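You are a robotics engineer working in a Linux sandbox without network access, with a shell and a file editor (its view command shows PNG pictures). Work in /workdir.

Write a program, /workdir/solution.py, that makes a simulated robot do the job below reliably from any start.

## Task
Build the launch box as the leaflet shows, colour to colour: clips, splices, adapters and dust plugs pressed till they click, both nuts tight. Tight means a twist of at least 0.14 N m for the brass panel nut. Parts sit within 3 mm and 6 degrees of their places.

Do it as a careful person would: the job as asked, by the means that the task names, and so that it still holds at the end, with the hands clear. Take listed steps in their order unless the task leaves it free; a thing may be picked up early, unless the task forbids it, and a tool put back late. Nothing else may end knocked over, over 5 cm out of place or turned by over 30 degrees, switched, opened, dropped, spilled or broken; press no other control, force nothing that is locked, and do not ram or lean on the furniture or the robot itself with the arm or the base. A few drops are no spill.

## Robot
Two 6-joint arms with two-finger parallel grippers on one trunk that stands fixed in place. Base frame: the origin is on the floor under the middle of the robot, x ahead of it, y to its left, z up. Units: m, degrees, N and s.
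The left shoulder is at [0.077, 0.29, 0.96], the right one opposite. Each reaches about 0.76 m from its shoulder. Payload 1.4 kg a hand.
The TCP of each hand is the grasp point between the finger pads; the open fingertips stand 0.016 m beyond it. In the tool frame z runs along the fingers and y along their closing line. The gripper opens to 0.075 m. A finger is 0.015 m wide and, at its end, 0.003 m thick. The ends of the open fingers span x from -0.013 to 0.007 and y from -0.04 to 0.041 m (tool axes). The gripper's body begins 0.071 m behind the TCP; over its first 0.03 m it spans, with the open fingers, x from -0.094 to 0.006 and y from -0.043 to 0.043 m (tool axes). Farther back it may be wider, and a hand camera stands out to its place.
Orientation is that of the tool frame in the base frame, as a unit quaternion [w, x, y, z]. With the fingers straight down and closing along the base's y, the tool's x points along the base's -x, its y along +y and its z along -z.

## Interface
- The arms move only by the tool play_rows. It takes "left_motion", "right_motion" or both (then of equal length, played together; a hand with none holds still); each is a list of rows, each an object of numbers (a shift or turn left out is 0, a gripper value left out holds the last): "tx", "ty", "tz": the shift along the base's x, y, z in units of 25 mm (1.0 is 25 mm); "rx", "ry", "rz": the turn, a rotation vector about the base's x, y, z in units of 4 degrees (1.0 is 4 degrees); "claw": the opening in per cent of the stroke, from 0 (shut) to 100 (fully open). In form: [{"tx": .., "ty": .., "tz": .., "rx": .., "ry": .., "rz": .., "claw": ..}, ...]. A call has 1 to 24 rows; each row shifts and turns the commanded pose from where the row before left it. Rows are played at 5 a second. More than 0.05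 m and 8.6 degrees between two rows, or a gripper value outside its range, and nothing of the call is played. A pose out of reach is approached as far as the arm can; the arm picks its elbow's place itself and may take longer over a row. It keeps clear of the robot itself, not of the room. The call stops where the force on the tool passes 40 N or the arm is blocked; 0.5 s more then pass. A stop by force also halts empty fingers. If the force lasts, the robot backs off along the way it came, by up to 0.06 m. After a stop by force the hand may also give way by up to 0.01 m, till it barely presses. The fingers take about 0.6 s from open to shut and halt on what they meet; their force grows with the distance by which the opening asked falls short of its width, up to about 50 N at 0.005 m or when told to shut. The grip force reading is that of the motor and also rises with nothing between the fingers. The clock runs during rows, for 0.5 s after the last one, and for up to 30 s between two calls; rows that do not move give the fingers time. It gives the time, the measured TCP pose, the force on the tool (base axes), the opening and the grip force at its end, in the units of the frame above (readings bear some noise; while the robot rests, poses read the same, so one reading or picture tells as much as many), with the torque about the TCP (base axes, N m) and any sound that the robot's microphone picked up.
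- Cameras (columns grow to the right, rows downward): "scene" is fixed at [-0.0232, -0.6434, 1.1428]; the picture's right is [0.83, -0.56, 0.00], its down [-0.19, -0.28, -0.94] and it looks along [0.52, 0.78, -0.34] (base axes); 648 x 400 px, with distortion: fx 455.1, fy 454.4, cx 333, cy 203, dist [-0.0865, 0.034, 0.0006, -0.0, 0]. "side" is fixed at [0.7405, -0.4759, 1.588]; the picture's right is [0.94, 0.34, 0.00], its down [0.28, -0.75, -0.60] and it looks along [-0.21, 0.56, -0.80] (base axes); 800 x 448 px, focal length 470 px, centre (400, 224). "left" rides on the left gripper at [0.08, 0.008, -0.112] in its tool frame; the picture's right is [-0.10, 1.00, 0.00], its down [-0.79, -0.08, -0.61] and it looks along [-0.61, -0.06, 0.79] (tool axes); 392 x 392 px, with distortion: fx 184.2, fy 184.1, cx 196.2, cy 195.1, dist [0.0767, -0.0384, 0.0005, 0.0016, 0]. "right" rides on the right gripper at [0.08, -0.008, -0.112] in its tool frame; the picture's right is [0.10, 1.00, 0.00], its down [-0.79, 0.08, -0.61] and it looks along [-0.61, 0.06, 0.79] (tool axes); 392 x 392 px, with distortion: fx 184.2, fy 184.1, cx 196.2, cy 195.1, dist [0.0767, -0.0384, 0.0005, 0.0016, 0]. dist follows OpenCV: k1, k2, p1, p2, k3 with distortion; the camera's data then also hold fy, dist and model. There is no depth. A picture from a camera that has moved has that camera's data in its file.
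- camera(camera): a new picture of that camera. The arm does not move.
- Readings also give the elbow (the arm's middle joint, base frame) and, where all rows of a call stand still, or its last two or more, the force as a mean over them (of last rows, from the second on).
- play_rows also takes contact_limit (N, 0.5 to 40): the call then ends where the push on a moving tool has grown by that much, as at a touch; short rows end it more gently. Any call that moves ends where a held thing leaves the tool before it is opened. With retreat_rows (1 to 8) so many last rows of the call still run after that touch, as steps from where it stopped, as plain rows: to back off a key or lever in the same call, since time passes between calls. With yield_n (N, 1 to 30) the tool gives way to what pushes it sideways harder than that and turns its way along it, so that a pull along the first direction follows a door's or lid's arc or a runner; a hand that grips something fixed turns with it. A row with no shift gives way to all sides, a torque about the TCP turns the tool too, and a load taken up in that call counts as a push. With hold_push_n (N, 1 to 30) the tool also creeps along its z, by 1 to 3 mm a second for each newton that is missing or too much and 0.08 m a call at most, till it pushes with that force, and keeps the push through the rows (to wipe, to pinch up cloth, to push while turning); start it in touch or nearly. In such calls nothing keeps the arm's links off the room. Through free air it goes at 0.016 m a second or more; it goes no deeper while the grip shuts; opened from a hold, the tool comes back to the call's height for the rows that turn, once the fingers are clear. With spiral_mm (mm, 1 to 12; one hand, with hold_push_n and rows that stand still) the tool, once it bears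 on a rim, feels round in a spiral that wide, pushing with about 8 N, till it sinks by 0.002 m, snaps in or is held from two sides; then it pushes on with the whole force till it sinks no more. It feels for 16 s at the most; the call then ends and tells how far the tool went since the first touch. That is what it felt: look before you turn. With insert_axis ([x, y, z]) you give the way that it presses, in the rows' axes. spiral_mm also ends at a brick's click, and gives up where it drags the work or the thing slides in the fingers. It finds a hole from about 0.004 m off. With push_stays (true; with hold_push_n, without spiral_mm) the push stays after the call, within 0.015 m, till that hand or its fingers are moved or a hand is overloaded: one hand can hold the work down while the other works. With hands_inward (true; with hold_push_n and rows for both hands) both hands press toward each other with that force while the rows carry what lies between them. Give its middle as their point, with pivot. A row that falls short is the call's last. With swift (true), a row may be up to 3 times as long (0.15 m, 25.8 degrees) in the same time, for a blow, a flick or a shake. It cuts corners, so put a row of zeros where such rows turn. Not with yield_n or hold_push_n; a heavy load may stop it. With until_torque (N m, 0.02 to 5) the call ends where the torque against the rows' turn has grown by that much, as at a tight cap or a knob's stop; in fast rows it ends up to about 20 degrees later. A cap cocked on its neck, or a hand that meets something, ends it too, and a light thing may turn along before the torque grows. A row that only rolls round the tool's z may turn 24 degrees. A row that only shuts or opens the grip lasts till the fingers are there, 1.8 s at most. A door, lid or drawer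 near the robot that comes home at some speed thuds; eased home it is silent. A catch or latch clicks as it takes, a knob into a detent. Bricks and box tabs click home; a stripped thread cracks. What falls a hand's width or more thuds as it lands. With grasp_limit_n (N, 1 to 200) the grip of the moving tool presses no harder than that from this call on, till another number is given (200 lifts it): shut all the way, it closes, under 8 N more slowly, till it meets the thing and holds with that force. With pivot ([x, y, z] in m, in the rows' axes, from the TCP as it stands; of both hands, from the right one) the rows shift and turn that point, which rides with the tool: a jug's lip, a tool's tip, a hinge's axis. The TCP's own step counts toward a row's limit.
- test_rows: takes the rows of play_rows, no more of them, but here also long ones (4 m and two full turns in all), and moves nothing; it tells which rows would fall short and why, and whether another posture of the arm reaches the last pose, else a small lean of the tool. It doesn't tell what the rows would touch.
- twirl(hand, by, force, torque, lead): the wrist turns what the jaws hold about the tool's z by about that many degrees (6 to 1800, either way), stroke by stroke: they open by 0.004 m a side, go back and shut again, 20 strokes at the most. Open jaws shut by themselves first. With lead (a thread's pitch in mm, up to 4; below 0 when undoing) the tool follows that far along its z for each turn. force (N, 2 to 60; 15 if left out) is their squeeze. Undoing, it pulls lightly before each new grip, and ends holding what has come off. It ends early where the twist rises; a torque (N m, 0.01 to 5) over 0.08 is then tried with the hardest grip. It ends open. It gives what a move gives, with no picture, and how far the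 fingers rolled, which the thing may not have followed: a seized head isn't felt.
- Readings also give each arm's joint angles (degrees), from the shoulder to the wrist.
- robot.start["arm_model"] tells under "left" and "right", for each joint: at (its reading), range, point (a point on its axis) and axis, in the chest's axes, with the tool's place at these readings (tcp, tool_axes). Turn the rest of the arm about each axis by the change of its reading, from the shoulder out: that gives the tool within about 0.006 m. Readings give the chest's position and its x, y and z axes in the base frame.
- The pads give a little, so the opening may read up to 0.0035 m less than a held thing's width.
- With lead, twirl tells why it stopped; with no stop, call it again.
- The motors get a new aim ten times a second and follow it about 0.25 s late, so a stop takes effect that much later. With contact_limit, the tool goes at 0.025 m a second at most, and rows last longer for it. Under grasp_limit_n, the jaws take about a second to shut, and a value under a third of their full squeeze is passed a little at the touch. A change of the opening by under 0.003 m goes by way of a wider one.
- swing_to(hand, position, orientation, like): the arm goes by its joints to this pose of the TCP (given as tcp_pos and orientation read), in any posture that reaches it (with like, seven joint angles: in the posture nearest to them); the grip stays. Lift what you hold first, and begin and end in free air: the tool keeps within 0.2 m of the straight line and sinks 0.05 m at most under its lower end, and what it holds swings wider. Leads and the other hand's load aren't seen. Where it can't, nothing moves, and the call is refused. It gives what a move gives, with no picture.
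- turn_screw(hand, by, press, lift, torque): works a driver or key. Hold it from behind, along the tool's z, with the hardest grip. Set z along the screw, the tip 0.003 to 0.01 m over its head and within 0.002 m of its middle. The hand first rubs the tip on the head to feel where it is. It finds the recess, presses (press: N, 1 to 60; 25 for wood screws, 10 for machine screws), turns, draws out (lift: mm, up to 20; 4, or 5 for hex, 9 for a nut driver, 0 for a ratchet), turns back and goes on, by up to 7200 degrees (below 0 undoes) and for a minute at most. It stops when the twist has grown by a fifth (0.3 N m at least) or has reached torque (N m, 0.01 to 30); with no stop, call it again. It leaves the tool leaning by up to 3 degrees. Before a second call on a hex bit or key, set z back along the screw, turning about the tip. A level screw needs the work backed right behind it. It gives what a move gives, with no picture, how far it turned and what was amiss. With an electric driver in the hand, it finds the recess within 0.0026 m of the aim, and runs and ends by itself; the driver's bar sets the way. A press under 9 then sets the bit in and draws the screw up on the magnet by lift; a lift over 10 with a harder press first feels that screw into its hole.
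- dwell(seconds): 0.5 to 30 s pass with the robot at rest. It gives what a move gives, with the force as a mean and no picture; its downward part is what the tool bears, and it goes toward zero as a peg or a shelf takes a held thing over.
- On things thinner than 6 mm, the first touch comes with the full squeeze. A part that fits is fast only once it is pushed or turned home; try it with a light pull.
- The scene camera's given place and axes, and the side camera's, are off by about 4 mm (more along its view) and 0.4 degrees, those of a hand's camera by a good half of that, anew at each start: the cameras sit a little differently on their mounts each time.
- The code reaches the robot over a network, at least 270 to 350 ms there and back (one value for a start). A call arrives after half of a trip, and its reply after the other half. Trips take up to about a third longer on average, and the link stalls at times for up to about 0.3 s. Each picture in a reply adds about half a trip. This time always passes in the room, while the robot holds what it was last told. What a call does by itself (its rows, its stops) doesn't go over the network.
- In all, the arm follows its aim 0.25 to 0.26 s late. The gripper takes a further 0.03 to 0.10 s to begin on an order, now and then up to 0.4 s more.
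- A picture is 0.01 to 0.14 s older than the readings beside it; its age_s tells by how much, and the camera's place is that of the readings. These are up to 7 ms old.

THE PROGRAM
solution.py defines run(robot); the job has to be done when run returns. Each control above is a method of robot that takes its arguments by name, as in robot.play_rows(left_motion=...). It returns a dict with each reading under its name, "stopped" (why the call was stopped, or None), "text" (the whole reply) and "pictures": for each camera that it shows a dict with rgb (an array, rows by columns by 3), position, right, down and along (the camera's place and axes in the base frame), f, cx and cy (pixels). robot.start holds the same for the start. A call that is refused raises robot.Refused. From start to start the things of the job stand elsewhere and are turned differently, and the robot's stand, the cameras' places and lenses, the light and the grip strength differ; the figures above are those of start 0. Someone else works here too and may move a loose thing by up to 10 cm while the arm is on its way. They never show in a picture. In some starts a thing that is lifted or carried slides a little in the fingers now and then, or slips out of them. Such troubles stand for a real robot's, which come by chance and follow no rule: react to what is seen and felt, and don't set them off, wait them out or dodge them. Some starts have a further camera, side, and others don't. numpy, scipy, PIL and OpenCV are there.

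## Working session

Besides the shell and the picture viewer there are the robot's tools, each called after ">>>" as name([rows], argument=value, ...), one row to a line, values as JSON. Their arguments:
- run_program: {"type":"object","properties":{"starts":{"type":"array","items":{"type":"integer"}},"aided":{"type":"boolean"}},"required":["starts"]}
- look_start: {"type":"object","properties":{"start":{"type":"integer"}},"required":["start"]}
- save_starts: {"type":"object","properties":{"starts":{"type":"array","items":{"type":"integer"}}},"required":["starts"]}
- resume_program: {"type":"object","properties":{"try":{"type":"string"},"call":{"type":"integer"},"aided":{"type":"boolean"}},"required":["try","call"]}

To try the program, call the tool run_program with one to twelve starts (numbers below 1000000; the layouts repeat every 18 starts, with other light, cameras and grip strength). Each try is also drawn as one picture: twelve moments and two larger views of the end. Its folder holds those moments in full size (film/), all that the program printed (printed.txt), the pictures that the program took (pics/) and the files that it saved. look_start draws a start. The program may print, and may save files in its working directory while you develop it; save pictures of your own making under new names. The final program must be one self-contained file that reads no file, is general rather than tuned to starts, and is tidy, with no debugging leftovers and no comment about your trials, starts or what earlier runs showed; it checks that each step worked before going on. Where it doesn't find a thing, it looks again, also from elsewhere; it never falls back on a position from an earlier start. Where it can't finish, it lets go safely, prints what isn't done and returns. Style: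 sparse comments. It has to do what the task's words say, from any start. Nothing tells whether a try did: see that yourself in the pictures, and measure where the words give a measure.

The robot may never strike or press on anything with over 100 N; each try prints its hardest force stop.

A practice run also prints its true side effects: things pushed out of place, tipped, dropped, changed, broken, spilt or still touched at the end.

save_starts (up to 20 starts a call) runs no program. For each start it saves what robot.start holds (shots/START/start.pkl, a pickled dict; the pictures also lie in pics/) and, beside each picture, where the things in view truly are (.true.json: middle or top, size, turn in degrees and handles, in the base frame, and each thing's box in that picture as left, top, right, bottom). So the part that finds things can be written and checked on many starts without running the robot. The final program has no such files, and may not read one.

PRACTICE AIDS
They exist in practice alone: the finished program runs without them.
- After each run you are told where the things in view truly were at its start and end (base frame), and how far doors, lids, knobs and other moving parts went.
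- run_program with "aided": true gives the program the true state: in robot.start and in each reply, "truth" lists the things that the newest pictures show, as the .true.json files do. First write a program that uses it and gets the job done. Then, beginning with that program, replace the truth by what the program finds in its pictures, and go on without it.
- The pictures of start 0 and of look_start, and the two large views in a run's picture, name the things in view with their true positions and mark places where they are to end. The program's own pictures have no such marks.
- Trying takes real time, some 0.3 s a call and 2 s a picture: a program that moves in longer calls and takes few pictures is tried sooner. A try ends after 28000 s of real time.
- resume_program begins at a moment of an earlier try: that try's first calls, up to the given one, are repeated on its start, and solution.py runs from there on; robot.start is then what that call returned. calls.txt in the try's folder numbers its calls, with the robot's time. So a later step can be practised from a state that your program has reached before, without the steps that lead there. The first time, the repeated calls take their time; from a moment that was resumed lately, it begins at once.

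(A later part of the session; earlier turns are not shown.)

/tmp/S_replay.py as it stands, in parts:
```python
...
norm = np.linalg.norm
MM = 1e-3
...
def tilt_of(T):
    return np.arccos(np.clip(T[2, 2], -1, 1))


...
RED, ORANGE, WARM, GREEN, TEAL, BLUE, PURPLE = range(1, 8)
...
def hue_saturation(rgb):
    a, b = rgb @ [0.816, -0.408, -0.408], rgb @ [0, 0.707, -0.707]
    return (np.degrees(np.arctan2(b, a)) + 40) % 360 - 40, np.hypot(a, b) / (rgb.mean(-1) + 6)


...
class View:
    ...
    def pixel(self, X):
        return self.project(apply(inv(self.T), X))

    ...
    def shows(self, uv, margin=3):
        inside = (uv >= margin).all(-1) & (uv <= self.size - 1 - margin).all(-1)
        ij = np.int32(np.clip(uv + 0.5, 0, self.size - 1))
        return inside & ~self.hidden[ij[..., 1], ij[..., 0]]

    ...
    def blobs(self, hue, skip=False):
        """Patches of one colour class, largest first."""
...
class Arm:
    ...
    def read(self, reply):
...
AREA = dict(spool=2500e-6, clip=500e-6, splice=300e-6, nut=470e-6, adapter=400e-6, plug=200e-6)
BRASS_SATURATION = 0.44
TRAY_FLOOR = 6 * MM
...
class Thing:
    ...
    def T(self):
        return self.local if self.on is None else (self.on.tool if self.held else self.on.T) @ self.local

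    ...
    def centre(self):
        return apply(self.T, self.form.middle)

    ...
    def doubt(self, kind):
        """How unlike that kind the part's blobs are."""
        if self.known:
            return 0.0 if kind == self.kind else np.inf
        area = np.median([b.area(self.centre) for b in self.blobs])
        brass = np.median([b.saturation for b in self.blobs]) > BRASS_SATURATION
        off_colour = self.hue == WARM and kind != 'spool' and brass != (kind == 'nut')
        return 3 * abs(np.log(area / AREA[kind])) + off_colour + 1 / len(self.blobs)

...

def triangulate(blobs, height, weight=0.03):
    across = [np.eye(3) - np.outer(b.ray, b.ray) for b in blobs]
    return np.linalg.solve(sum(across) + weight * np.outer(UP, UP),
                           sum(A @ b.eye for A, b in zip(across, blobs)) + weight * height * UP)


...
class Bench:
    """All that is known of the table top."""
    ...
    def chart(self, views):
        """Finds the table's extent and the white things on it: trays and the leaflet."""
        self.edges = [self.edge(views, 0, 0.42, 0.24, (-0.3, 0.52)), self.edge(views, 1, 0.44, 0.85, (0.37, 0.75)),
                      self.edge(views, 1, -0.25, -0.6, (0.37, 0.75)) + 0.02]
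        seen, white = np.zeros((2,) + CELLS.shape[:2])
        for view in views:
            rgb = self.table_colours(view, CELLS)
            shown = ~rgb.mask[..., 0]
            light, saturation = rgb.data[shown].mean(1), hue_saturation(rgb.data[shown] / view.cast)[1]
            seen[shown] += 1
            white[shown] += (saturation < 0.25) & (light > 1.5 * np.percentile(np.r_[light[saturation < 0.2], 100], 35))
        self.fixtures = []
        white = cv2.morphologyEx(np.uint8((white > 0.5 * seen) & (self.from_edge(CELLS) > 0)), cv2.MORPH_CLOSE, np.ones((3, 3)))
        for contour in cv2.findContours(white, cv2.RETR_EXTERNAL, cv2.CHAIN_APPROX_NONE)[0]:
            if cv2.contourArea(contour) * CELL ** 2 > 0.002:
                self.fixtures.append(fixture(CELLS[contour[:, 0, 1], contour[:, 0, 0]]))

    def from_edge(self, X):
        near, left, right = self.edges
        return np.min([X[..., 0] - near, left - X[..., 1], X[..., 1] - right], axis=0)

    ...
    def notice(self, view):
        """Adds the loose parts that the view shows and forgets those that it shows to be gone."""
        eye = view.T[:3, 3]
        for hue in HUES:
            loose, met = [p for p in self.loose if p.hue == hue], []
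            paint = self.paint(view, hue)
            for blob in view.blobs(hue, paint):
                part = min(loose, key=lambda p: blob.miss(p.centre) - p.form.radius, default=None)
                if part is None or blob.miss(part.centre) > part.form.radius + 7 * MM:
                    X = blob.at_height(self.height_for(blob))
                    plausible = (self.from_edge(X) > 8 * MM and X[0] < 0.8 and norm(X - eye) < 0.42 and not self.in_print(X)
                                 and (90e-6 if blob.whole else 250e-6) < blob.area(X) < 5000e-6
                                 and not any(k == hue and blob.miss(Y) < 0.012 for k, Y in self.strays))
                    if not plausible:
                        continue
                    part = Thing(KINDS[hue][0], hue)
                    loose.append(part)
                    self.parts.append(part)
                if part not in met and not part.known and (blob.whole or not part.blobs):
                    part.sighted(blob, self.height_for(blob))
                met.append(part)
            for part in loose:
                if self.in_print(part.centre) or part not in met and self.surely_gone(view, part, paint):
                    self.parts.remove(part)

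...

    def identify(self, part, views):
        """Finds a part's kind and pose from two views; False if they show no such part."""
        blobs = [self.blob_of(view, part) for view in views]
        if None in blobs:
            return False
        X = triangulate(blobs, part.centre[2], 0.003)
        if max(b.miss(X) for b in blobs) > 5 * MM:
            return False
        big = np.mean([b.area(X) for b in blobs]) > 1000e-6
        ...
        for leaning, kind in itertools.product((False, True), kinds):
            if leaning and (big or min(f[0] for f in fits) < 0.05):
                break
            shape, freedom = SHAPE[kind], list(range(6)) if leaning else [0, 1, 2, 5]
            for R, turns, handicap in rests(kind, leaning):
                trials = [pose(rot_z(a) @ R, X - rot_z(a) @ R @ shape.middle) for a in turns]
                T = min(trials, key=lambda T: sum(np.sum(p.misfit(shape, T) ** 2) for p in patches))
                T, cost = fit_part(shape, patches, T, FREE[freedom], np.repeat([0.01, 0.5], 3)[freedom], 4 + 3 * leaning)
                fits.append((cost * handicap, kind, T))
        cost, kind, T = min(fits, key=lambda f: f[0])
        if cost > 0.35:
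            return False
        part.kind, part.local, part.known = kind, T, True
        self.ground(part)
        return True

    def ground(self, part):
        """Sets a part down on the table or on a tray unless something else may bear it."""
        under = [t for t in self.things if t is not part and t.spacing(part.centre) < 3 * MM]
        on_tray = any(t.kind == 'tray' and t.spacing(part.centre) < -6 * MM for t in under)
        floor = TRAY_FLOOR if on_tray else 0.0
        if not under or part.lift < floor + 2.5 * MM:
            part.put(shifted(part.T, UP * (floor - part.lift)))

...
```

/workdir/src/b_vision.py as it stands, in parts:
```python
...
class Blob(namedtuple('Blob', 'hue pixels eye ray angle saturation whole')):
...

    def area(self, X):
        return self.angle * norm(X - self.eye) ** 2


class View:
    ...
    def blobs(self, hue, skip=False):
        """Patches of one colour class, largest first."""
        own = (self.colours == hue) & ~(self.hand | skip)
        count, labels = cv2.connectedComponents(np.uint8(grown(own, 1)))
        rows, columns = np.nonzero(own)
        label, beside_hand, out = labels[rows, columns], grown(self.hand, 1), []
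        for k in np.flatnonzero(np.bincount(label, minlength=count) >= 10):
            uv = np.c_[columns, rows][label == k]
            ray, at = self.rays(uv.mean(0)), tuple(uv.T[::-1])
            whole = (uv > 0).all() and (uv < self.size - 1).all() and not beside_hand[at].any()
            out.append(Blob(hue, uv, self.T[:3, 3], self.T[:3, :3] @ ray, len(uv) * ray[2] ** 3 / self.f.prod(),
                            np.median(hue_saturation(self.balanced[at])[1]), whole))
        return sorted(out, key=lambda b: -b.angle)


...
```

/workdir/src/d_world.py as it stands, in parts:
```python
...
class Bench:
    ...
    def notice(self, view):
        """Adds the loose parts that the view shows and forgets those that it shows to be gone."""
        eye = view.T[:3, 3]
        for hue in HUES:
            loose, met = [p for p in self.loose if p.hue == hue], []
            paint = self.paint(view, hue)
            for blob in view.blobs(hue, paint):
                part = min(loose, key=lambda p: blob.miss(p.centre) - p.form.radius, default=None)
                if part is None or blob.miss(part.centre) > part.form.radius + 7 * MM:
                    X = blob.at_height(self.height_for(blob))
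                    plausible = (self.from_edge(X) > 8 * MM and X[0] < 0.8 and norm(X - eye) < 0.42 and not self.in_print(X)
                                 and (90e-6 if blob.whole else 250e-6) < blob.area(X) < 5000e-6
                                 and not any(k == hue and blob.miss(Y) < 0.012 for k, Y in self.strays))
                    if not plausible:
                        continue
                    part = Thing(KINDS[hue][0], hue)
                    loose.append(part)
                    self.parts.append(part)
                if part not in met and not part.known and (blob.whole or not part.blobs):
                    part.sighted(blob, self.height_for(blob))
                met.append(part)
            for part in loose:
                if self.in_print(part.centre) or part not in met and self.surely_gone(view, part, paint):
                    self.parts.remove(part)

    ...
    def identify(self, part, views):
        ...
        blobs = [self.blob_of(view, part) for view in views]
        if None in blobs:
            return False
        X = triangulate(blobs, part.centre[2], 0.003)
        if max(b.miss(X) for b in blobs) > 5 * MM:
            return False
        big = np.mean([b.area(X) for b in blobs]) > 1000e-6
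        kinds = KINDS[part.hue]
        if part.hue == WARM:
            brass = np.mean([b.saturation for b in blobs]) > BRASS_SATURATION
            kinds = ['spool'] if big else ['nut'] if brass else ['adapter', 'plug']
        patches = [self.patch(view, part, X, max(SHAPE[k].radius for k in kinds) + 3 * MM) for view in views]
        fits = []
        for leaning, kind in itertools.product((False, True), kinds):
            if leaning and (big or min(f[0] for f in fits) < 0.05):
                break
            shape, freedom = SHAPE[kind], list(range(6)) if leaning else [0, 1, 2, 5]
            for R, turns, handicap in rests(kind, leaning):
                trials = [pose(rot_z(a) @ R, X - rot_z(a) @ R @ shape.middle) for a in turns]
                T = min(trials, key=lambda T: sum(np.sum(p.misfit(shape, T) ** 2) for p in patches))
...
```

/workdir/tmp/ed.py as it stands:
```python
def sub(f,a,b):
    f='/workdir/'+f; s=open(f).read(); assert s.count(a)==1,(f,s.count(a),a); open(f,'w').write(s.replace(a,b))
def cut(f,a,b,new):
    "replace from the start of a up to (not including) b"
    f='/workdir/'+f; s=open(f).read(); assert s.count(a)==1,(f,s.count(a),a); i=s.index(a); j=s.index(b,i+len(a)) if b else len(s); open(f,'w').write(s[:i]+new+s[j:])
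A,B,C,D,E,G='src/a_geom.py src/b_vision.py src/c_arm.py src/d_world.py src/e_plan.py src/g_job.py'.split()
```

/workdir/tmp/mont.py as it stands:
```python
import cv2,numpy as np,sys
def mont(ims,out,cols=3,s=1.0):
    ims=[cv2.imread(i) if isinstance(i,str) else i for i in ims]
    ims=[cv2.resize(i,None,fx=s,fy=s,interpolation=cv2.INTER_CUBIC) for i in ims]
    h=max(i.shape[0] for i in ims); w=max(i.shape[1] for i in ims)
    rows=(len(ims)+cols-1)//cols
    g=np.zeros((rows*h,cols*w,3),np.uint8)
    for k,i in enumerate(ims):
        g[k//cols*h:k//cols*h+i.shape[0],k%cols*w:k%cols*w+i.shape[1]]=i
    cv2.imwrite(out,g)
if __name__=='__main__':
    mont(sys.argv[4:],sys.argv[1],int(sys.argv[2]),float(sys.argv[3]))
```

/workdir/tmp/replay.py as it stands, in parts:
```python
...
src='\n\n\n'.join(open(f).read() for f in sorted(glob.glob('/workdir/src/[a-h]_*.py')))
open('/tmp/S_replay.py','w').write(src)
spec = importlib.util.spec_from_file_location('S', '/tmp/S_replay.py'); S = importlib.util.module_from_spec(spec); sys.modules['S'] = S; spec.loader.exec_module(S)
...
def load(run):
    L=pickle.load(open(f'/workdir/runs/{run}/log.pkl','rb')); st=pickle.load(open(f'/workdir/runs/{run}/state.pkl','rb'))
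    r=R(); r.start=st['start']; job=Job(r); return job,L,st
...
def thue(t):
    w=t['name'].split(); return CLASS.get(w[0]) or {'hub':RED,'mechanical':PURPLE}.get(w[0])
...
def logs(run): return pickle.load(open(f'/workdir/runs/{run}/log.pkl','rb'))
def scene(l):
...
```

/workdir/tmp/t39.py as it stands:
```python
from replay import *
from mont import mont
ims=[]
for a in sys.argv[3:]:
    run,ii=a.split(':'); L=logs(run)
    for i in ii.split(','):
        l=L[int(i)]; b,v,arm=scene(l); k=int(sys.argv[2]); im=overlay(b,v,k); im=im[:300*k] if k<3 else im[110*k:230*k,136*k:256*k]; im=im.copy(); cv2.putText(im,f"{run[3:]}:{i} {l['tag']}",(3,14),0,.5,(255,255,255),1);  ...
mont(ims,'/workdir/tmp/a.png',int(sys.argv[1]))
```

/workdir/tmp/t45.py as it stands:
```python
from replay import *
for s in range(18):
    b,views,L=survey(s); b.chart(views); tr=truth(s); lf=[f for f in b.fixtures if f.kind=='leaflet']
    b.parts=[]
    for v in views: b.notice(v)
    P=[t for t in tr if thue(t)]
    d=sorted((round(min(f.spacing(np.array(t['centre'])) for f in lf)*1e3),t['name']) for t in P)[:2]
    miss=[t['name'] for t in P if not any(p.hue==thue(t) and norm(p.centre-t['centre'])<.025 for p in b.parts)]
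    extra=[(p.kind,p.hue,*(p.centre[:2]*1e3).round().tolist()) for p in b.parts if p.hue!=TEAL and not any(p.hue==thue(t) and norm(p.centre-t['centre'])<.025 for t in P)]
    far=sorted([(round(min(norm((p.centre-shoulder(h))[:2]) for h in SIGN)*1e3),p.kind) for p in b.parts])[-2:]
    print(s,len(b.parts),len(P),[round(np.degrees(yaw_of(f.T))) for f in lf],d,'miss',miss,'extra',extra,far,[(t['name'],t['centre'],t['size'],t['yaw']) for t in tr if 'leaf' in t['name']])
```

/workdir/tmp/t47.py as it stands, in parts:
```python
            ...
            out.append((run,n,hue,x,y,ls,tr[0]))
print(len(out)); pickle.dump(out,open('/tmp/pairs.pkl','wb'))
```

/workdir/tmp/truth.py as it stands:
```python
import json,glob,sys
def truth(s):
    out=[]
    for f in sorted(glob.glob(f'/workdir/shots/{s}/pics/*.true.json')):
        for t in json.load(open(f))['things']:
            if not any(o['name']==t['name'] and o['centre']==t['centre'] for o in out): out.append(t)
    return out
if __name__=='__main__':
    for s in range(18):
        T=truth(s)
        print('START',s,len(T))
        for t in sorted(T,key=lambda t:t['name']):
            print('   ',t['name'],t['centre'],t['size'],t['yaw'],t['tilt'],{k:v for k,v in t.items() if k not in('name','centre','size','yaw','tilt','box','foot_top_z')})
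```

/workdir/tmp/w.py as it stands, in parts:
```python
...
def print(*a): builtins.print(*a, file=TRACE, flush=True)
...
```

```bash
cd /workdir/tmp; python3 - <<'E'
from ed import *
sub(D,"self.from_edge(X) > 8 * MM and","self.from_edge(X) > -0.015 and")
sub(D,"(0.37, 0.75)) + 0.02]","(0.37, 0.75)) + 0.035]")
E
python3 t45.py | sed 's/array//g' | cut -d']' -f1,3-4 | grep -v "miss \[\] extra \[$"
cat > t48.py <<'E'
from replay import *
import replay,time
P=pickle.load(open('/tmp/pairs.pkl','rb')); sel=sys.argv[1].split(',')
src=open('/tmp/S_replay.py').read()
i=src.index('    def identify('); j=src.index('    def ground(')
import textwrap
code=textwrap.dedent(src[i:j]).replace("    cost, kind, T = min(fits","    FITS[:] = fits; SAT[:] = [b.saturation for b in blobs]\n    cost, kind, T = min(fits")
FITS=[];SAT=[]; S.FITS=FITS; S.SAT=SAT; exec(code,S.__dict__); Bench.identify=S.identify
for k,(run,n,hue,x,y,ls,tr) in enumerate(P):
    if not any(w in tr['name'] for w in sel): continue
    sc=[scene(l) for l in ls]; b=sc[0][0]; part=min([p for p in b.loose if p.hue==hue],key=lambda p:norm(p.centre[:2]-[x,y])); FITS[:]=[]
    ok=b.identify(part,[s[1] for s in sc])
    print(k,run[:3],run[9:],n,tr['name'][:13],'t%.0f'%tr['tilt'],'OK ' if ok and part.kind in tr['name'] and abs(np.degrees(tilt_of(part.T))-tr['tilt'])<12 else 'BAD','sat',np.round(SAT,2),' '.join('%s%.0f:%.3f'%(kk[:3],np.degrees(tilt_of(T)),c) for c,kk,T in sorted(FITS,key=lambda f:f[0])[:4]))
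E
export OMP_NUM_THREADS=1 OPENBLAS_NUM_THREADS=1; python3 t48.py splice > /tmp/o1 & python3 t48.py nut,beige > /tmp/o2; wait; cat /tmp/o1 /tmp/o2
```

```text
4 18 14 [3] miss [] extra [('plug', 3, 294.0, 233.0)
5 19 14 [-11] miss [] extra [('plug', 3, 346.0, 368.0), ('adapter', 3, 357.0, -430.0), ('plug', 3, 350.0, -168.0)
7 17 14 [3] miss [] extra [('plug', 3, 286.0, 380.0)
11 18 14 [7] miss [] extra [('adapter', 3, 335.0, 238.0), ('plug', 3, 326.0, 664.0)
12 22 14 [15] miss [] extra [('plug', 3, 534.0, 565.0), ('plug', 3, 409.0, 562.0), ('plug', 3, 333.0, 149.0), ('spool', 3, 328.0, -184.0), ('adapter', 3, 329.0, -493.0), ('plug', 3, 333.0, 65.0)
13 17 14 [4] miss [] extra [('spool', 2, 394.0, 319.0)
16 17 14 [-5] miss [] extra [('plug', 3, 333.0, 279.0)
17 17 14 [0] miss [] extra [('plug', 3, 390.0, 561.0)
4 026 15 164 mechanical sp t0 OK  sat [0.26 0.3 ] spl0:0.010 spl180:0.016 spl90:0.026
55 027 0 228 mechanical sp t0 OK  sat [0.26 0.32] spl0:0.014 spl180:0.022 spl90:0.028
56 027 0 293 mechanical sp t0 OK  sat [0.27 0.34] spl0:0.012 spl180:0.019 spl90:0.030
57 027 0 316 mechanical sp t0 OK  sat [0.27 0.34] spl0:0.011 spl180:0.017 spl90:0.021
69 027 1 354 mechanical sp t0 OK  sat [0.27 0.32] spl0:0.015 spl180:0.021 spl90:0.028
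70 027 1 436 mechanical sp t0 OK  sat [0.26 0.33] spl0:0.008 spl180:0.013 spl90:0.023
71 027 1 458 mechanical sp t0 OK  sat [0.26 0.33] spl0:0.010 spl180:0.015 spl90:0.025
75 027 10 245 mechanical sp t0 OK  sat [0.35 0.34] spl0:0.011 spl180:0.022 spl90:0.025
76 027 10 266 mechanical sp t0 OK  sat [0.34 0.35] spl0:0.013 spl90:0.021 spl180:0.023
77 027 10 277 mechanical sp t0 OK  sat [0.34 0.35] spl0:0.014 spl180:0.026 spl90:0.027
78 027 10 304 mechanical sp t0 OK  sat [0.35 0.35] spl0:0.015 spl180:0.026 spl90:0.028
79 027 10 317 mechanical sp t0 OK  sat [0.34 0.35] spl0:0.013 spl90:0.021 spl180:0.023
80 027 10 328 mechanical sp t0 OK  sat [0.35 0.35] spl0:0.013 spl180:0.025 spl90:0.026
81 027 10 352 mechanical sp t0 OK  sat [0.35 0.35] spl0:0.012 spl180:0.024 spl90:0.027
82 027 10 363 mechanical sp t0 OK  sat [0.34 0.35] spl0:0.015 spl180:0.028 spl90:0.030
84 027 11 265 mechanical sp t0 OK  sat [0.3  0.26] spl0:0.016 spl180:0.023 spl90:0.028
85 027 11 332 mechanical sp t0 OK  sat [0.28 0.34] spl0:0.010 spl180:0.016 spl90:0.024
103 027 14 241 mechanical sp t0 OK  sat [0.45 0.42] spl0:0.025 spl90:0.031 spl180:0.047
104 027 14 269 mechanical sp t0 OK  sat [0.44 0.41] spl0:0.034 spl90:0.040 spl180:0.053
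105 027 14 280 mechanical sp t0 OK  sat [0.43 0.37] spl0:0.042 spl90:0.056 spl180:0.073
106 027 14 297 mechanical sp t0 OK  sat [0.43 0.4 ] spl0:0.087 spl90:0.106 spl16:0.112 spl16:0.120
107 027 14 311 mechanical sp t0 OK  sat [0.46 0.37] spl0:0.050 spl11:0.065 spl14:0.069 spl90:0.069
108 027 14 328 mechanical sp t0 OK  sat [0.47 0.39] spl0:0.041 spl90:0.051 spl180:0.065
109 027 14 356 mechanical sp t0 OK  sat [0.47 0.4 ] spl0:0.051 spl90:0.066 spl10:0.068 spl13:0.073
110 027 14 378 mechanical sp t0 OK  sat [0.45 0.39] spl0:0.050 spl90:0.060 spl12:0.067 spl15:0.072
125 027 17 320 mechanical sp t0 OK  sat [0.28 0.33] spl0:0.015 spl180:0.025 spl90:0.031
126 027 17 346 mechanical sp t0 OK  sat [0.26 0.32] spl0:0.020 spl180:0.029 spl90:0.034
127 027 17 458 mechanical sp t0 OK  sat [0.39 0.44] spl0:0.013 spl90:0.016 spl180:0.024
128 027 17 533 mechanical sp t0 OK  sat [0.27 0.31] spl0:0.010 spl180:0.016 spl90:0.029
145 027 6 258 mechanical sp t0 OK  sat [0.38 0.36] spl0:0.010 spl90:0.017 spl180:0.018
146 027 6 302 mechanical sp t0 OK  sat [0.26 0.31] spl0:0.009 spl180:0.015 spl90:0.024
147 027 6 353 mechanical sp t0 OK  sat [0.25 0.28] spl0:0.022 spl180:0.032 spl90:0.042
148 027 6 380 mechanical sp t0 OK  sat [0.26 0.3 ] spl0:0.026 spl180:0.037 spl90:0.041
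149 027 6 407 mechanical sp t0 OK  sat [0.26 0.35] spl0:0.009 spl180:0.017 spl90:0.020
150 027 7 218 mechanical sp t0 OK  sat [0.37 0.36] spl0:0.011 spl90:0.017 spl180:0.018
151 027 7 304 mechanical sp t0 OK  sat [0.26 0.32] spl0:0.006 spl180:0.013 spl90:0.025
152 027 7 346 mechanical sp t0 OK  sat [0.43 0.44] spl0:0.012 spl180:0.025 spl90:0.027
153 027 7 399 mechanical sp t0 OK  sat [0.24 0.23] spl0:0.012 spl180:0.019 spl90:0.041
154 027 7 557 mechanical sp t0 BAD sat [0.26 0.3 ] spl180:0.025 spl0:0.029 spl90:0.033
155 027 7 586 mechanical sp t0 OK  sat [0.27 0.31] spl0:0.015 spl180:0.027 spl90:0.037
156 027 7 641 mechanical sp t0 OK  sat [0.25 0.3 ] spl0:0.009 spl180:0.014 spl90:0.027
167 027 9 221 mechanical sp t0 OK  sat [0.25 0.33] spl0:0.010 spl180:0.016 spl90:0.024
58 027 0 495 brass panel n t0 OK  sat [0.67 0.74] nut0:0.002 nut180:0.008 nut68:0.011 nut90:0.039
59 027 0 804 brass panel n t0 OK  sat [0.77 0.68] nut0:0.002 nut90:0.011 nut180:0.012 nut68:0.016
60 027 0 855 beige panel a t0 OK  sat [0.29 0.32] ada0:0.045 ada90:0.150 ada110:0.151 ada68:0.155
61 027 0 866 beige dust pl t0 OK  sat [0.32 0.31] plu0:0.009 ada0:0.044 ada68:0.046 plu103:0.058
62 027 0 925 beige panel a t0 OK  sat [0.3  0.34] ada0:0.054 ada1:0.075 ada132:0.103 ada23:0.104
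63 027 0 943 beige dust pl t0 OK  sat [0.32 0.31] plu0:0.014 ada68:0.047 ada0:0.049 ada110:0.063
65 027 0 1022 beige panel a t0 OK  sat [0.3  0.34] ada0:0.060 ada2:0.083 ada127:0.102 ada37:0.107
67 027 0 1049 beige dust pl t0 OK  sat [0.32 0.31] plu0:0.010 ada0:0.053 ada68:0.054 plu103:0.061
72 027 1 676 brass panel n t0 OK  sat [0.62 0.5 ] nut0:0.003 nut180:0.006 nut68:0.006 nut90:0.039
73 027 1 938 brass panel n t0 OK  sat [0.7  0.68] nut0:0.006 nut68:0.023 nut90:0.027 nut180:0.030
74 027 1 967 brass panel n t0 OK  sat [0.63 0.72] nut0:0.003 nut180:0.008 nut68:0.011 nut90:0.038
86 027 11 472 brass panel n t0 OK  sat [0.61 0.72] nut0:0.002 nut180:0.007 nut68:0.023 nut90:0.046
87 027 11 511 brass panel n t0 OK  sat [0.57 0.45] nut0:0.004 nut180:0.008 nut68:0.009 nut90:0.042
88 027 11 784 brass panel n t0 OK  sat [0.58 0.69] nut0:0.001 nut180:0.004 nut68:0.006 nut90:0.034
89 027 11 817 brass panel n t0 OK  sat [0.65 0.72] nut0:0.003 nut180:0.007 nut68:0.022 nut90:0.038
94 027 13 500 beige panel a t0 OK  sat [0.31 0.33] ada0:0.011 ada110:0.049 ada68:0.050 ada90:0.062
95 027 13 531 beige panel a t0 OK  sat [0.29 0.32] ada0:0.017 ada110:0.079 plu103:0.080 ada68:0.081
116 027 16 571 beige panel a t0 OK  sat [0.29 0.32] ada0:0.011 ada68:0.059 ada90:0.062 plu103:0.063
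117 027 16 615 beige panel a t0 OK  sat [0.29 0.34] ada0:0.010 ada90:0.031 ada68:0.034 ada110:0.043
129 027 17 656 brass panel n t0 OK  sat [0.74 0.72] nut0:0.008 nut90:0.027 nut180:0.030 nut68:0.031
130 027 17 686 brass panel n t0 OK  sat [0.64 0.72] nut0:0.004 nut180:0.010 nut68:0.012 nut90:0.043
131 027 17 889 brass panel n t0 OK  sat [0.73 0.72] nut0:0.007 nut90:0.025 nut180:0.029 nut68:0.032
132 027 17 920 brass panel n t0 OK  sat [0.62 0.72] nut0:0.005 nut180:0.010 nut68:0.012 nut90:0.043
138 027 4 833 beige panel a t0 OK  sat [0.3  0.33] ada0:0.008 ada90:0.059 ada68:0.075 ada110:0.079
139 027 4 853 beige panel a t0 OK  sat [0.3  0.35] ada0:0.010 ada90:0.071 ada68:0.071 ada110:0.072
140 027 4 893 beige panel a t0 OK  sat [0.28 0.32] ada0:0.031 ada90:0.063 ada110:0.080 ada68:0.083
157 027 7 740 brass panel n t0 BAD sat [0.41 0.42] ada147:0.044 ada24:0.047 ada30:0.048 ada154:0.050
158 027 7 750 brass panel n t0 OK  sat [0.62 0.77] nut0:0.004 nut180:0.011 nut68:0.020 nut90:0.038
159 027 7 760 beige panel a t0 OK  sat [0.33 0.34] ada0:0.008 ada90:0.091 ada68:0.101 ada110:0.102
160 027 7 772 brass panel n t0 OK  sat [0.49 0.41] nut0:0.008 nut180:0.014 nut68:0.017 nut90:0.045
161 027 7 813 brass panel n t0 OK  sat [0.47 0.72] nut0:0.002 nut180:0.005 nut68:0.019 nut90:0.047
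162 027 7 987 beige dust pl t0 OK  sat [0.3  0.29] plu0:0.010 plu103:0.067 ada0:0.072 ada68:0.085
163 027 7 1096 brass panel n t0 BAD sat [0.48 0.37] ada147:0.048 ada27:0.051 ada20:0.052 ada156:0.054
164 027 7 1104 beige panel a t0 OK  sat [0.33 0.34] ada0:0.008 ada90:0.092 ada110:0.146 ada68:0.149
166 027 7 1134 beige dust pl t0 OK  sat [0.3 0.3] plu0:0.014 plu103:0.088 ada0:0.100 plu94:0.123
```

```bash
cd /workdir/tmp; python3 - <<'E'
from ed import *
sub(B,"np.median(hue_saturation(self.balanced[at])[1]), whole))","np.percentile(hue_saturation(self.balanced[at])[1], 80), whole))")
sub(B,"    def area(self, X):\n",'''    def slenderness(self):
        narrow, wide = np.linalg.eigvalsh(np.cov(self.pixels.T))
        return np.sqrt(wide / (narrow + 0.1))

    def area(self, X):
''')
sub(D,"and (90e-6 if blob.whole else 250e-6) < blob.area(X) < 5000e-6","and (90e-6 if blob.whole else 250e-6) < blob.area(X) < 5000e-6\n                                 and (hue == PURPLE or blob.slenderness() < 3.5)")
cut(D,"        if part.hue == WARM:\n            brass = np.mean","        patches = [",'''        if part.hue == WARM:
            kinds = ['spool'] if big else kinds[1:]
''')
E
python3 t45.py | sed 's/array//g' | cut -d']' -f1,3-4 | grep -v "miss \[\] extra \[$"
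export OMP_NUM_THREADS=1 OPENBLAS_NUM_THREADS=1; python3 t48.py nut > /tmp/o1 & python3 t48.py beige > /tmp/o2; wait; cat /tmp/o1 /tmp/o2
```

```text
13 17 14 [4] miss [] extra [('spool', 2, 394.0, 319.0)
58 027 0 495 brass panel n t0 OK  sat [0.69 0.78] nut0:0.003 nut180:0.008 nut68:0.011 nut90:0.039
59 027 0 804 brass panel n t0 OK  sat [0.79 0.7 ] nut0:0.003 nut90:0.011 nut180:0.012 nut68:0.016
72 027 1 676 brass panel n t0 OK  sat [0.64 0.59] nut0:0.003 nut68:0.006 nut180:0.006 nut90:0.039
73 027 1 938 brass panel n t0 OK  sat [0.78 0.74] nut0:0.006 nut68:0.023 nut90:0.027 nut180:0.030
74 027 1 967 brass panel n t0 OK  sat [0.68 0.76] nut0:0.003 nut180:0.008 nut68:0.011 nut90:0.038
86 027 11 472 brass panel n t0 OK  sat [0.64 0.76] nut0:0.003 nut180:0.007 nut68:0.024 nut90:0.047
87 027 11 511 brass panel n t0 OK  sat [0.6 0.6] nut0:0.004 nut180:0.008 nut68:0.010 nut90:0.042
88 027 11 784 brass panel n t0 OK  sat [0.63 0.71] nut0:0.001 nut180:0.004 nut68:0.006 nut90:0.035
89 027 11 817 brass panel n t0 OK  sat [0.69 0.76] nut0:0.003 nut180:0.008 nut68:0.022 nut90:0.038
129 027 17 656 brass panel n t0 OK  sat [0.79 0.78] nut0:0.009 nut90:0.027 nut180:0.030 nut68:0.031
130 027 17 686 brass panel n t0 OK  sat [0.67 0.75] nut0:0.004 nut180:0.010 nut68:0.012 nut90:0.043
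131 027 17 889 brass panel n t0 OK  sat [0.79 0.78] nut0:0.008 nut90:0.026 nut180:0.029 nut68:0.032
132 027 17 920 brass panel n t0 OK  sat [0.66 0.75] nut0:0.005 nut180:0.011 nut68:0.012 nut90:0.043
157 027 7 740 brass panel n t0 OK  sat [0.44 0.61] nut0:0.006 nut180:0.012 nut68:0.024 nut90:0.060
158 027 7 750 brass panel n t0 OK  sat [0.66 0.8 ] nut0:0.004 nut180:0.011 nut68:0.020 nut90:0.038
160 027 7 772 brass panel n t0 OK  sat [0.55 0.6 ] nut0:0.008 nut180:0.014 nut68:0.017 nut90:0.045
161 027 7 813 brass panel n t0 OK  sat [0.5  0.75] nut0:0.002 nut180:0.005 nut68:0.019 nut90:0.047
163 027 7 1096 brass panel n t0 OK  sat [0.51 0.61] nut0:0.009 nut180:0.016 nut68:0.028 nut90:0.052
60 027 0 855 beige panel a t0 OK  sat [0.31 0.34] ada0:0.045 nut0:0.111 nut68:0.111 nut90:0.119
61 027 0 866 beige dust pl t0 OK  sat [0.36 0.35] plu0:0.009 ada0:0.044 ada68:0.046 nut0:0.048
62 027 0 925 beige panel a t0 OK  sat [0.32 0.36] ada0:0.054 ada1:0.075 ada132:0.103 ada23:0.104
63 027 0 943 beige dust pl t0 OK  sat [0.36 0.36] plu0:0.014 ada68:0.047 ada0:0.049 nut0:0.053
65 027 0 1022 beige panel a t0 OK  sat [0.32 0.36] ada0:0.060 ada2:0.083 ada127:0.102 ada37:0.107
67 027 0 1049 beige dust pl t0 OK  sat [0.36 0.35] plu0:0.010 ada0:0.053 ada68:0.054 nut0:0.057
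94 027 13 500 beige panel a t0 OK  sat [0.37 0.37] ada0:0.011 ada110:0.049 ada68:0.050 nut0:0.060
95 027 13 531 beige panel a t0 OK  sat [0.34 0.39] ada0:0.017 ada110:0.079 plu103:0.080 ada68:0.081
116 027 16 571 beige panel a t0 OK  sat [0.35 0.43] ada0:0.011 nut0:0.050 nut68:0.051 ada68:0.059
117 027 16 615 beige panel a t0 OK  sat [0.33 0.37] ada0:0.010 ada90:0.031 ada68:0.034 nut0:0.038
138 027 4 833 beige panel a t0 OK  sat [0.35 0.4 ] ada0:0.008 nut0:0.034 nut68:0.036 nut180:0.046
139 027 4 853 beige panel a t0 OK  sat [0.34 0.4 ] ada0:0.010 nut0:0.037 nut68:0.037 nut180:0.045
140 027 4 893 beige panel a t0 OK  sat [0.32 0.37] ada0:0.031 ada90:0.063 nut0:0.064 nut68:0.072
159 027 7 760 beige panel a t0 OK  sat [0.37 0.36] ada0:0.008 nut0:0.053 nut180:0.054 nut90:0.065
162 027 7 987 beige dust pl t0 OK  sat [0.35 0.35] plu0:0.010 nut0:0.060 nut68:0.063 plu103:0.067
164 027 7 1104 beige panel a t0 OK  sat [0.36 0.35] ada0:0.008 nut180:0.042 nut0:0.044 nut90:0.047
166 027 7 1134 beige dust pl t0 OK  sat [0.35 0.34] plu0:0.014 plu103:0.088 ada0:0.100 nut68:0.102
```

```bash
cd /workdir/tmp; python3 - <<'E'
from ed import *
sub(D,"BRASS_SATURATION = 0.44","BRASS_SATURATION = 0.5")
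sub(D,"""        brass = np.median([b.saturation for b in self.blobs]) > BRASS_SATURATION
        off_colour = self.hue == WARM and kind != 'spool' and brass != (kind == 'nut')
        return 3 * abs(np.log(area / AREA[kind])) + off_colour + 1 / len(self.blobs)""","""        return 3 * abs(np.log(area / AREA[kind])) + off_colour(self.blobs, kind) + 1 / len(self.blobs)""")
sub(D,"def triangulate(blobs","""def off_colour(blobs, kind):
    brass = np.percentile([b.saturation for b in blobs], 75) > BRASS_SATURATION
    return blobs[0].hue == WARM and kind != 'spool' and brass != (kind == 'nut')


def triangulate(blobs""")
sub(D,"fits.append((cost * handicap, kind, T))","fits.append((cost * handicap * (1 + off_colour(blobs, kind)), kind, T))")
E
cat > t49.py <<'E'
from replay import *
from mont import mont
P=pickle.load(open('/tmp/pairs.pkl','rb')); ims=[]
for k in (4,69,75,103,127,145,150,153,154,155):
    run,n,hue,x,y,ls,tr=P[k]
    for l in ls:
        b,v,_=scene(l); u,w=v.pixel(np.array([x,y,.745])).astype(int); im=np.pad(np.uint8(v.rgb),((30,30),(30,30),(0,0)))[w:w+60,u:u+60]; im=cv2.resize(im,None,fx=4,fy=4,interpolation=cv2.INTER_CUBIC)[...,::-1].copy(); cv2.putText(im,str(k),(3,14),0,.5,(255,255,255)); ims.append(im)
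L=logs('027_start10'); t=[t for t in truth(10) if 'splice' in t['name']]; print(t); X=np.array(max(t,key=lambda t:t['tilt'])['centre'])
c=[]
for l in L:
    b,v,_=scene(l)
    if v.shows(v.pixel(X)): c.append((norm(X-v.T[:3,3]),v))
for d,v in sorted(c,key=lambda o:o[0])[:4]:
    u,w=v.pixel(X).astype(int); im=np.pad(np.uint8(v.rgb),((30,30),(30,30),(0,0)))[w:w+60,u:u+60]; ims.append(cv2.resize(im,None,fx=4,fy=4,interpolation=cv2.INTER_CUBIC)[...,::-1].copy())
mont(ims,'a.png',6)
E
python3 t49.py | cut -c1-600
```

```text
[{'name': 'mechanical splice', 'centre': [0.434, -0.064, 0.743], 'size': [0.038, 0.006, 0.007], 'yaw': 128.0, 'tilt': 90, 'foot_top_z': [0.74, 0.746], 'box': [66, 171, 78, 185]}, {'name': 'mechanical splice', 'centre': [0.603, 0.212, 0.743], 'size': [0.038, 0.006, 0.007], 'yaw': 140.0, 'tilt': 0, 'foot_top_z': [0.74, 0.747]}]
```

View /workdir/tmp/a.png

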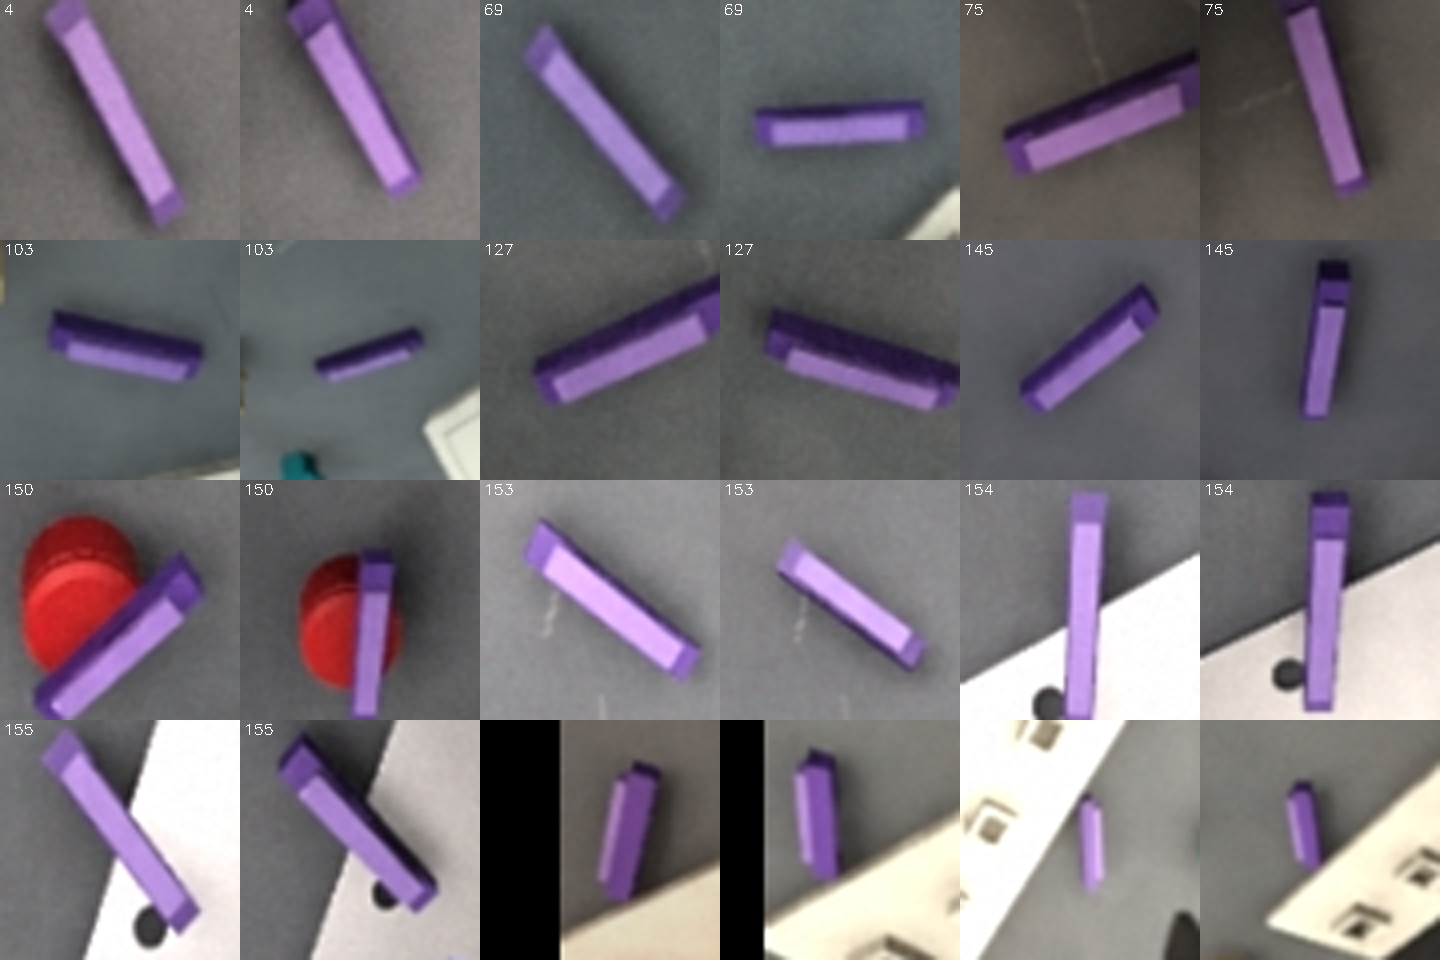

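```bash
cd /workdir/tmp; python3 - <<'E'
from replay import *
L=logs('027_start14'); last=None
for i,l in enumerate(L):
    t=[(t['centre'],t['size'],t['yaw'],t['tilt']) for t in l['truth'] or [] if 'case' in t['name'] or 'box' in t['name']]
    if t and t!=last: print(i,l['n'],l['tag'],t); last=t
E
ls ../runs/027_start14/film
```

```text
0 3  look_at [([0.549, 0.152, 0.769], [0.206, 0.136, 0.058], -90.0, 0)]
48 186  take [([0.55, 0.153, 0.769], [0.206, 0.136, 0.058], -90.0, 0)]
49 189  set_down [([0.476, 0.249, 0.816], [0.206, 0.136, 0.058], -104.0, 1)]
50 202  look_at [([0.479, 0.248, 0.783], [0.206, 0.136, 0.058], -105.0, 8)]
77 313 splice 1 look_at [([0.408, 0.275, 0.784], [0.206, 0.136, 0.058], -134.0, 8)]
00_0s.png
01_31s.png
02_56s.png
03_82s.png
04_110s.png
05_144s.png
06_183s.png
07_232s.png
08_293s.png
09_363s.png
10_451s.png
11_552s.png
```

View /workdir/runs/027_start14/film.png

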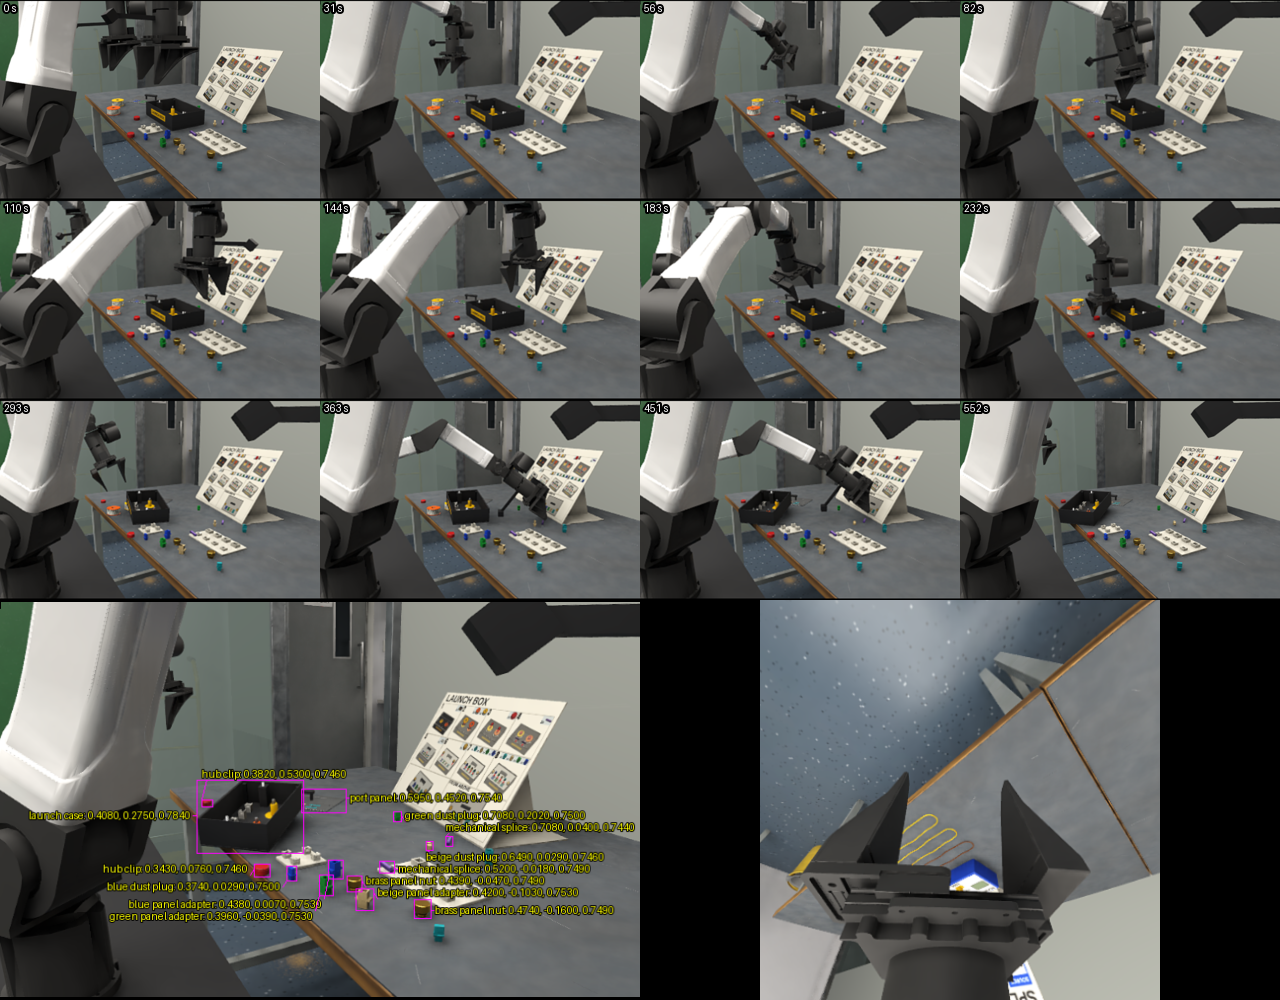

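```bash
cd /workdir/tmp; sed -n 2,14p ../runs/027_start14/trace.txt | cut -c1-700; grep -n "#3[01]" ../runs/027_start14/trace.txt;  python3 - <<'E'
from replay import *
print([(t['name'],t['centre']) for t in truth(14) if 'spool' in t['name']])
L=logs('027_start14'); last={}
for i,l in enumerate(L):
    for t in l['truth'] or []:
        if 'spool' in t['name'] and last.get(t['name'])!=t['centre']: print(i,l['n'],l['tag'],t['name'],t['centre'],t['tilt']); last[t['name']]=t['centre']
    if 72<i<79: print(i,l['n'],l['tag'],l['tool'][:3,3],np.degrees(l['q']),any('case' in t['name'] for t in l['truth']))
for i in (40,48,49,50): print(i,[(k,h,(T[:2,3]*1e3).round()) for k,h,T,on in L[i]['things'] if k=='spool'])
E
python3 t39.py 3 1 027_start14:48,49,50
```

```text
  case case/None(552,152,0.0 y-90 t0) panel panel/None(599,452,0.0 y-52 t0) 
   spool/2(373,335,9.5 y0 t0) plug/3(641,17,0.5 y0 t0) plug/4(710,202,0.9 y0 t0) splice/7(689,26,-0.7 y0 t0) clip/1(427,219,0.8 y0 t0) clip/1(344,77,0.5 y0 t0) adapter/6(440,7,0.0 y0 t0) plug/6(375,29,-0.4 y0 t0) splice/7(522,-16,5.6 y0 t0) spool/3(430,452,9.8 y0 t0) nut/3(441,-48,3.4 y0 t0) adapter/3(421,-104,-0.1 y0 t0) adapter/4(398,-39,0.4 y0 t0) nut/3(475,-161,2.3 y0 t0) adapter/5(692,-76,-0.2 y0 t0) plug/5(451,-221,-0.5 y0 t0) plug/3(419,-438,-0.1 y0 t0) tray/None(423,90,0.0 y0 t0) leaflet/None(845,168,0.0 y-13 t0) tray/None(558,-92,0.0 y0 t0)
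  188 #130 bring_case 
  188 #130  locate case/None(552,152,0.0 y-90 t0)
  204 #136  shift case/None(552,152,0.0 y-90 t0)
  204 #136   clear place/None(478,248,0.0 y-104 t0) case/None(552,152,0.0 y-90 t0)
  204 #136    inspect clip/1(427,219,0.8 y0 t0)
              -> True clip/1(429,219,0.0 y5 t0)
  227 #157    shift clip/1(429,219,0.0 y5 t0)
  227 #157     take left clip/1(429,219,0.0 y5 t0) G(c0.1 p0 o40)
               -> width 22.6 grip [ 0.53 -0.21 -0.09 -0.01 -0.13 -0.12]
  239 #167     set_down left 
  258 #177   take left case/None(552,152,0.0 y-90 t0) G(c0.3 p0 o19)
39:  425 #307  shift splice/7(713,39,0.0 y38 t0)
41:  430 #311 do splice 1
42:  430 #311  inspect splice/7(713,39,0.0 y38 t0)
44:  442 #317  shift splice/7(710,39,0.0 y38 t0)
45:  442 #317   take left splice/7(710,39,0.0 y38 t0) G(c12.9 p53 o57)
[('yellow launch spool', [0.429, 0.45, 0.753]), ('orange launch spool', [0.371, 0.336, 0.753])]
0 3  look_at yellow launch spool [0.429, 0.45, 0.753] 0
0 3  look_at orange launch spool [0.371, 0.336, 0.753] 0
46 179  sight yellow launch spool [0.463, 0.372, 0.753] 0
73 286 splice 1 sight [0.69 0.04 0.78] [-19.22  80.47  32.43  16.88  14.15   8.87] True
74 288 splice 1 sight [0.7  0.04 0.78] [-19.15  82.12  31.66  14.08  13.45   7.39] True
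75 303 splice 1 look_at [0.66 0.05 0.85] [-22.17  63.74  47.76  22.8    1.92  -0.59] True
76 307 splice 1 look_at [0.64 0.13 0.82] [-7.03 77.49 22.42 53.95 43.04 47.21] True
77 313 splice 1 look_at orange launch spool [0.352, 0.356, 0.753] 0
77 313 splice 1 look_at [0.67 0.05 0.87] [-21.41  68.14  33.77  30.88   2.08  -0.71] True
78 317 splice 1 look_at [0.64 0.18 0.86] [-2.56 70.78 28.21 56.33 44.71 51.83] True
40 [('spool', 2, array([373., 335.])), ('spool', 3, array([430., 452.]))]
48 [('spool', 2, array([373., 335.])), ('spool', 3, array([430., 452.]))]
49 [('spool', 2, array([373., 335.])), ('spool', 3, array([430., 452.]))]
50 [('spool', 2, array([374., 337.])), ('spool', 3, array([430., 452.]))]
```

View /workdir/tmp/a.png

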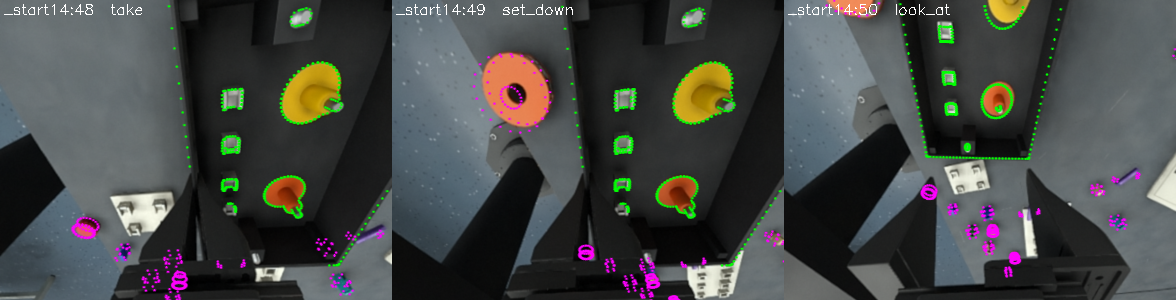

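```bash
cd /workdir/tmp; cat > t50.py <<'E'
from replay import *
import os
for d in sorted(glob.glob('/workdir/runs/'+sys.argv[1]+'_*')):
    run=os.path.basename(d); L=logs(run); s=int(run.split('start')[1]); known={}; out=[]; handled=[]
    for t in truth(s%18): known.setdefault(t['name'],[]).append(np.array(t['centre']))
    for i,l in enumerate(L):
        for k,h,T,on in l.get('things',[]):
            if on=='held': handled.append((i,k,h))
        for t in l['truth'] or []:
            c=np.array(t['centre']); K=known.setdefault(t['name'],[])
            if K and min(norm(c-k) for k in K)>.025:
                mine=any(k in t['name'] and (h is None or h==thue(t)) and i-j<8 for j,k,h in handled)
                if not mine and c[2]<.79: out.append('%s@%ds#%d %s d%.0f'%(t['name'],l['t'],l['n'],(c[:2]*1e3).round().astype(int),1e3*min(norm(c-k) for k in K)))
            K.append(c)
    print(run,'T%d'%L[-1]['t'],out)
E
python3 t50.py '02[67]'
```

```text
026_start12 T457 []
026_start15 T1098 []
026_start2 T775 []
026_start3 T832 []
026_start5 T973 []
026_start8 T786 []
027_start0 T1557 []
027_start1 T1664 []
027_start10 T493 []
027_start11 T1469 []
027_start13 T1503 ['blue dust plug@1197s#900 [ 399 -339] d74']
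027_start14 T537 ['yellow launch spool@261s#179 [463 372] d85', 'launch case@435s#313 [408 275] d76', 'orange launch spool@435s#313 [352 356] d28']
027_start16 T1521 []
027_start17 T1662 []
027_start4 T1502 []
027_start6 T797 []
027_start7 T1633 ['brass panel nut@976s#757 [ 486 -198] d83']
027_start9 T457 []
```

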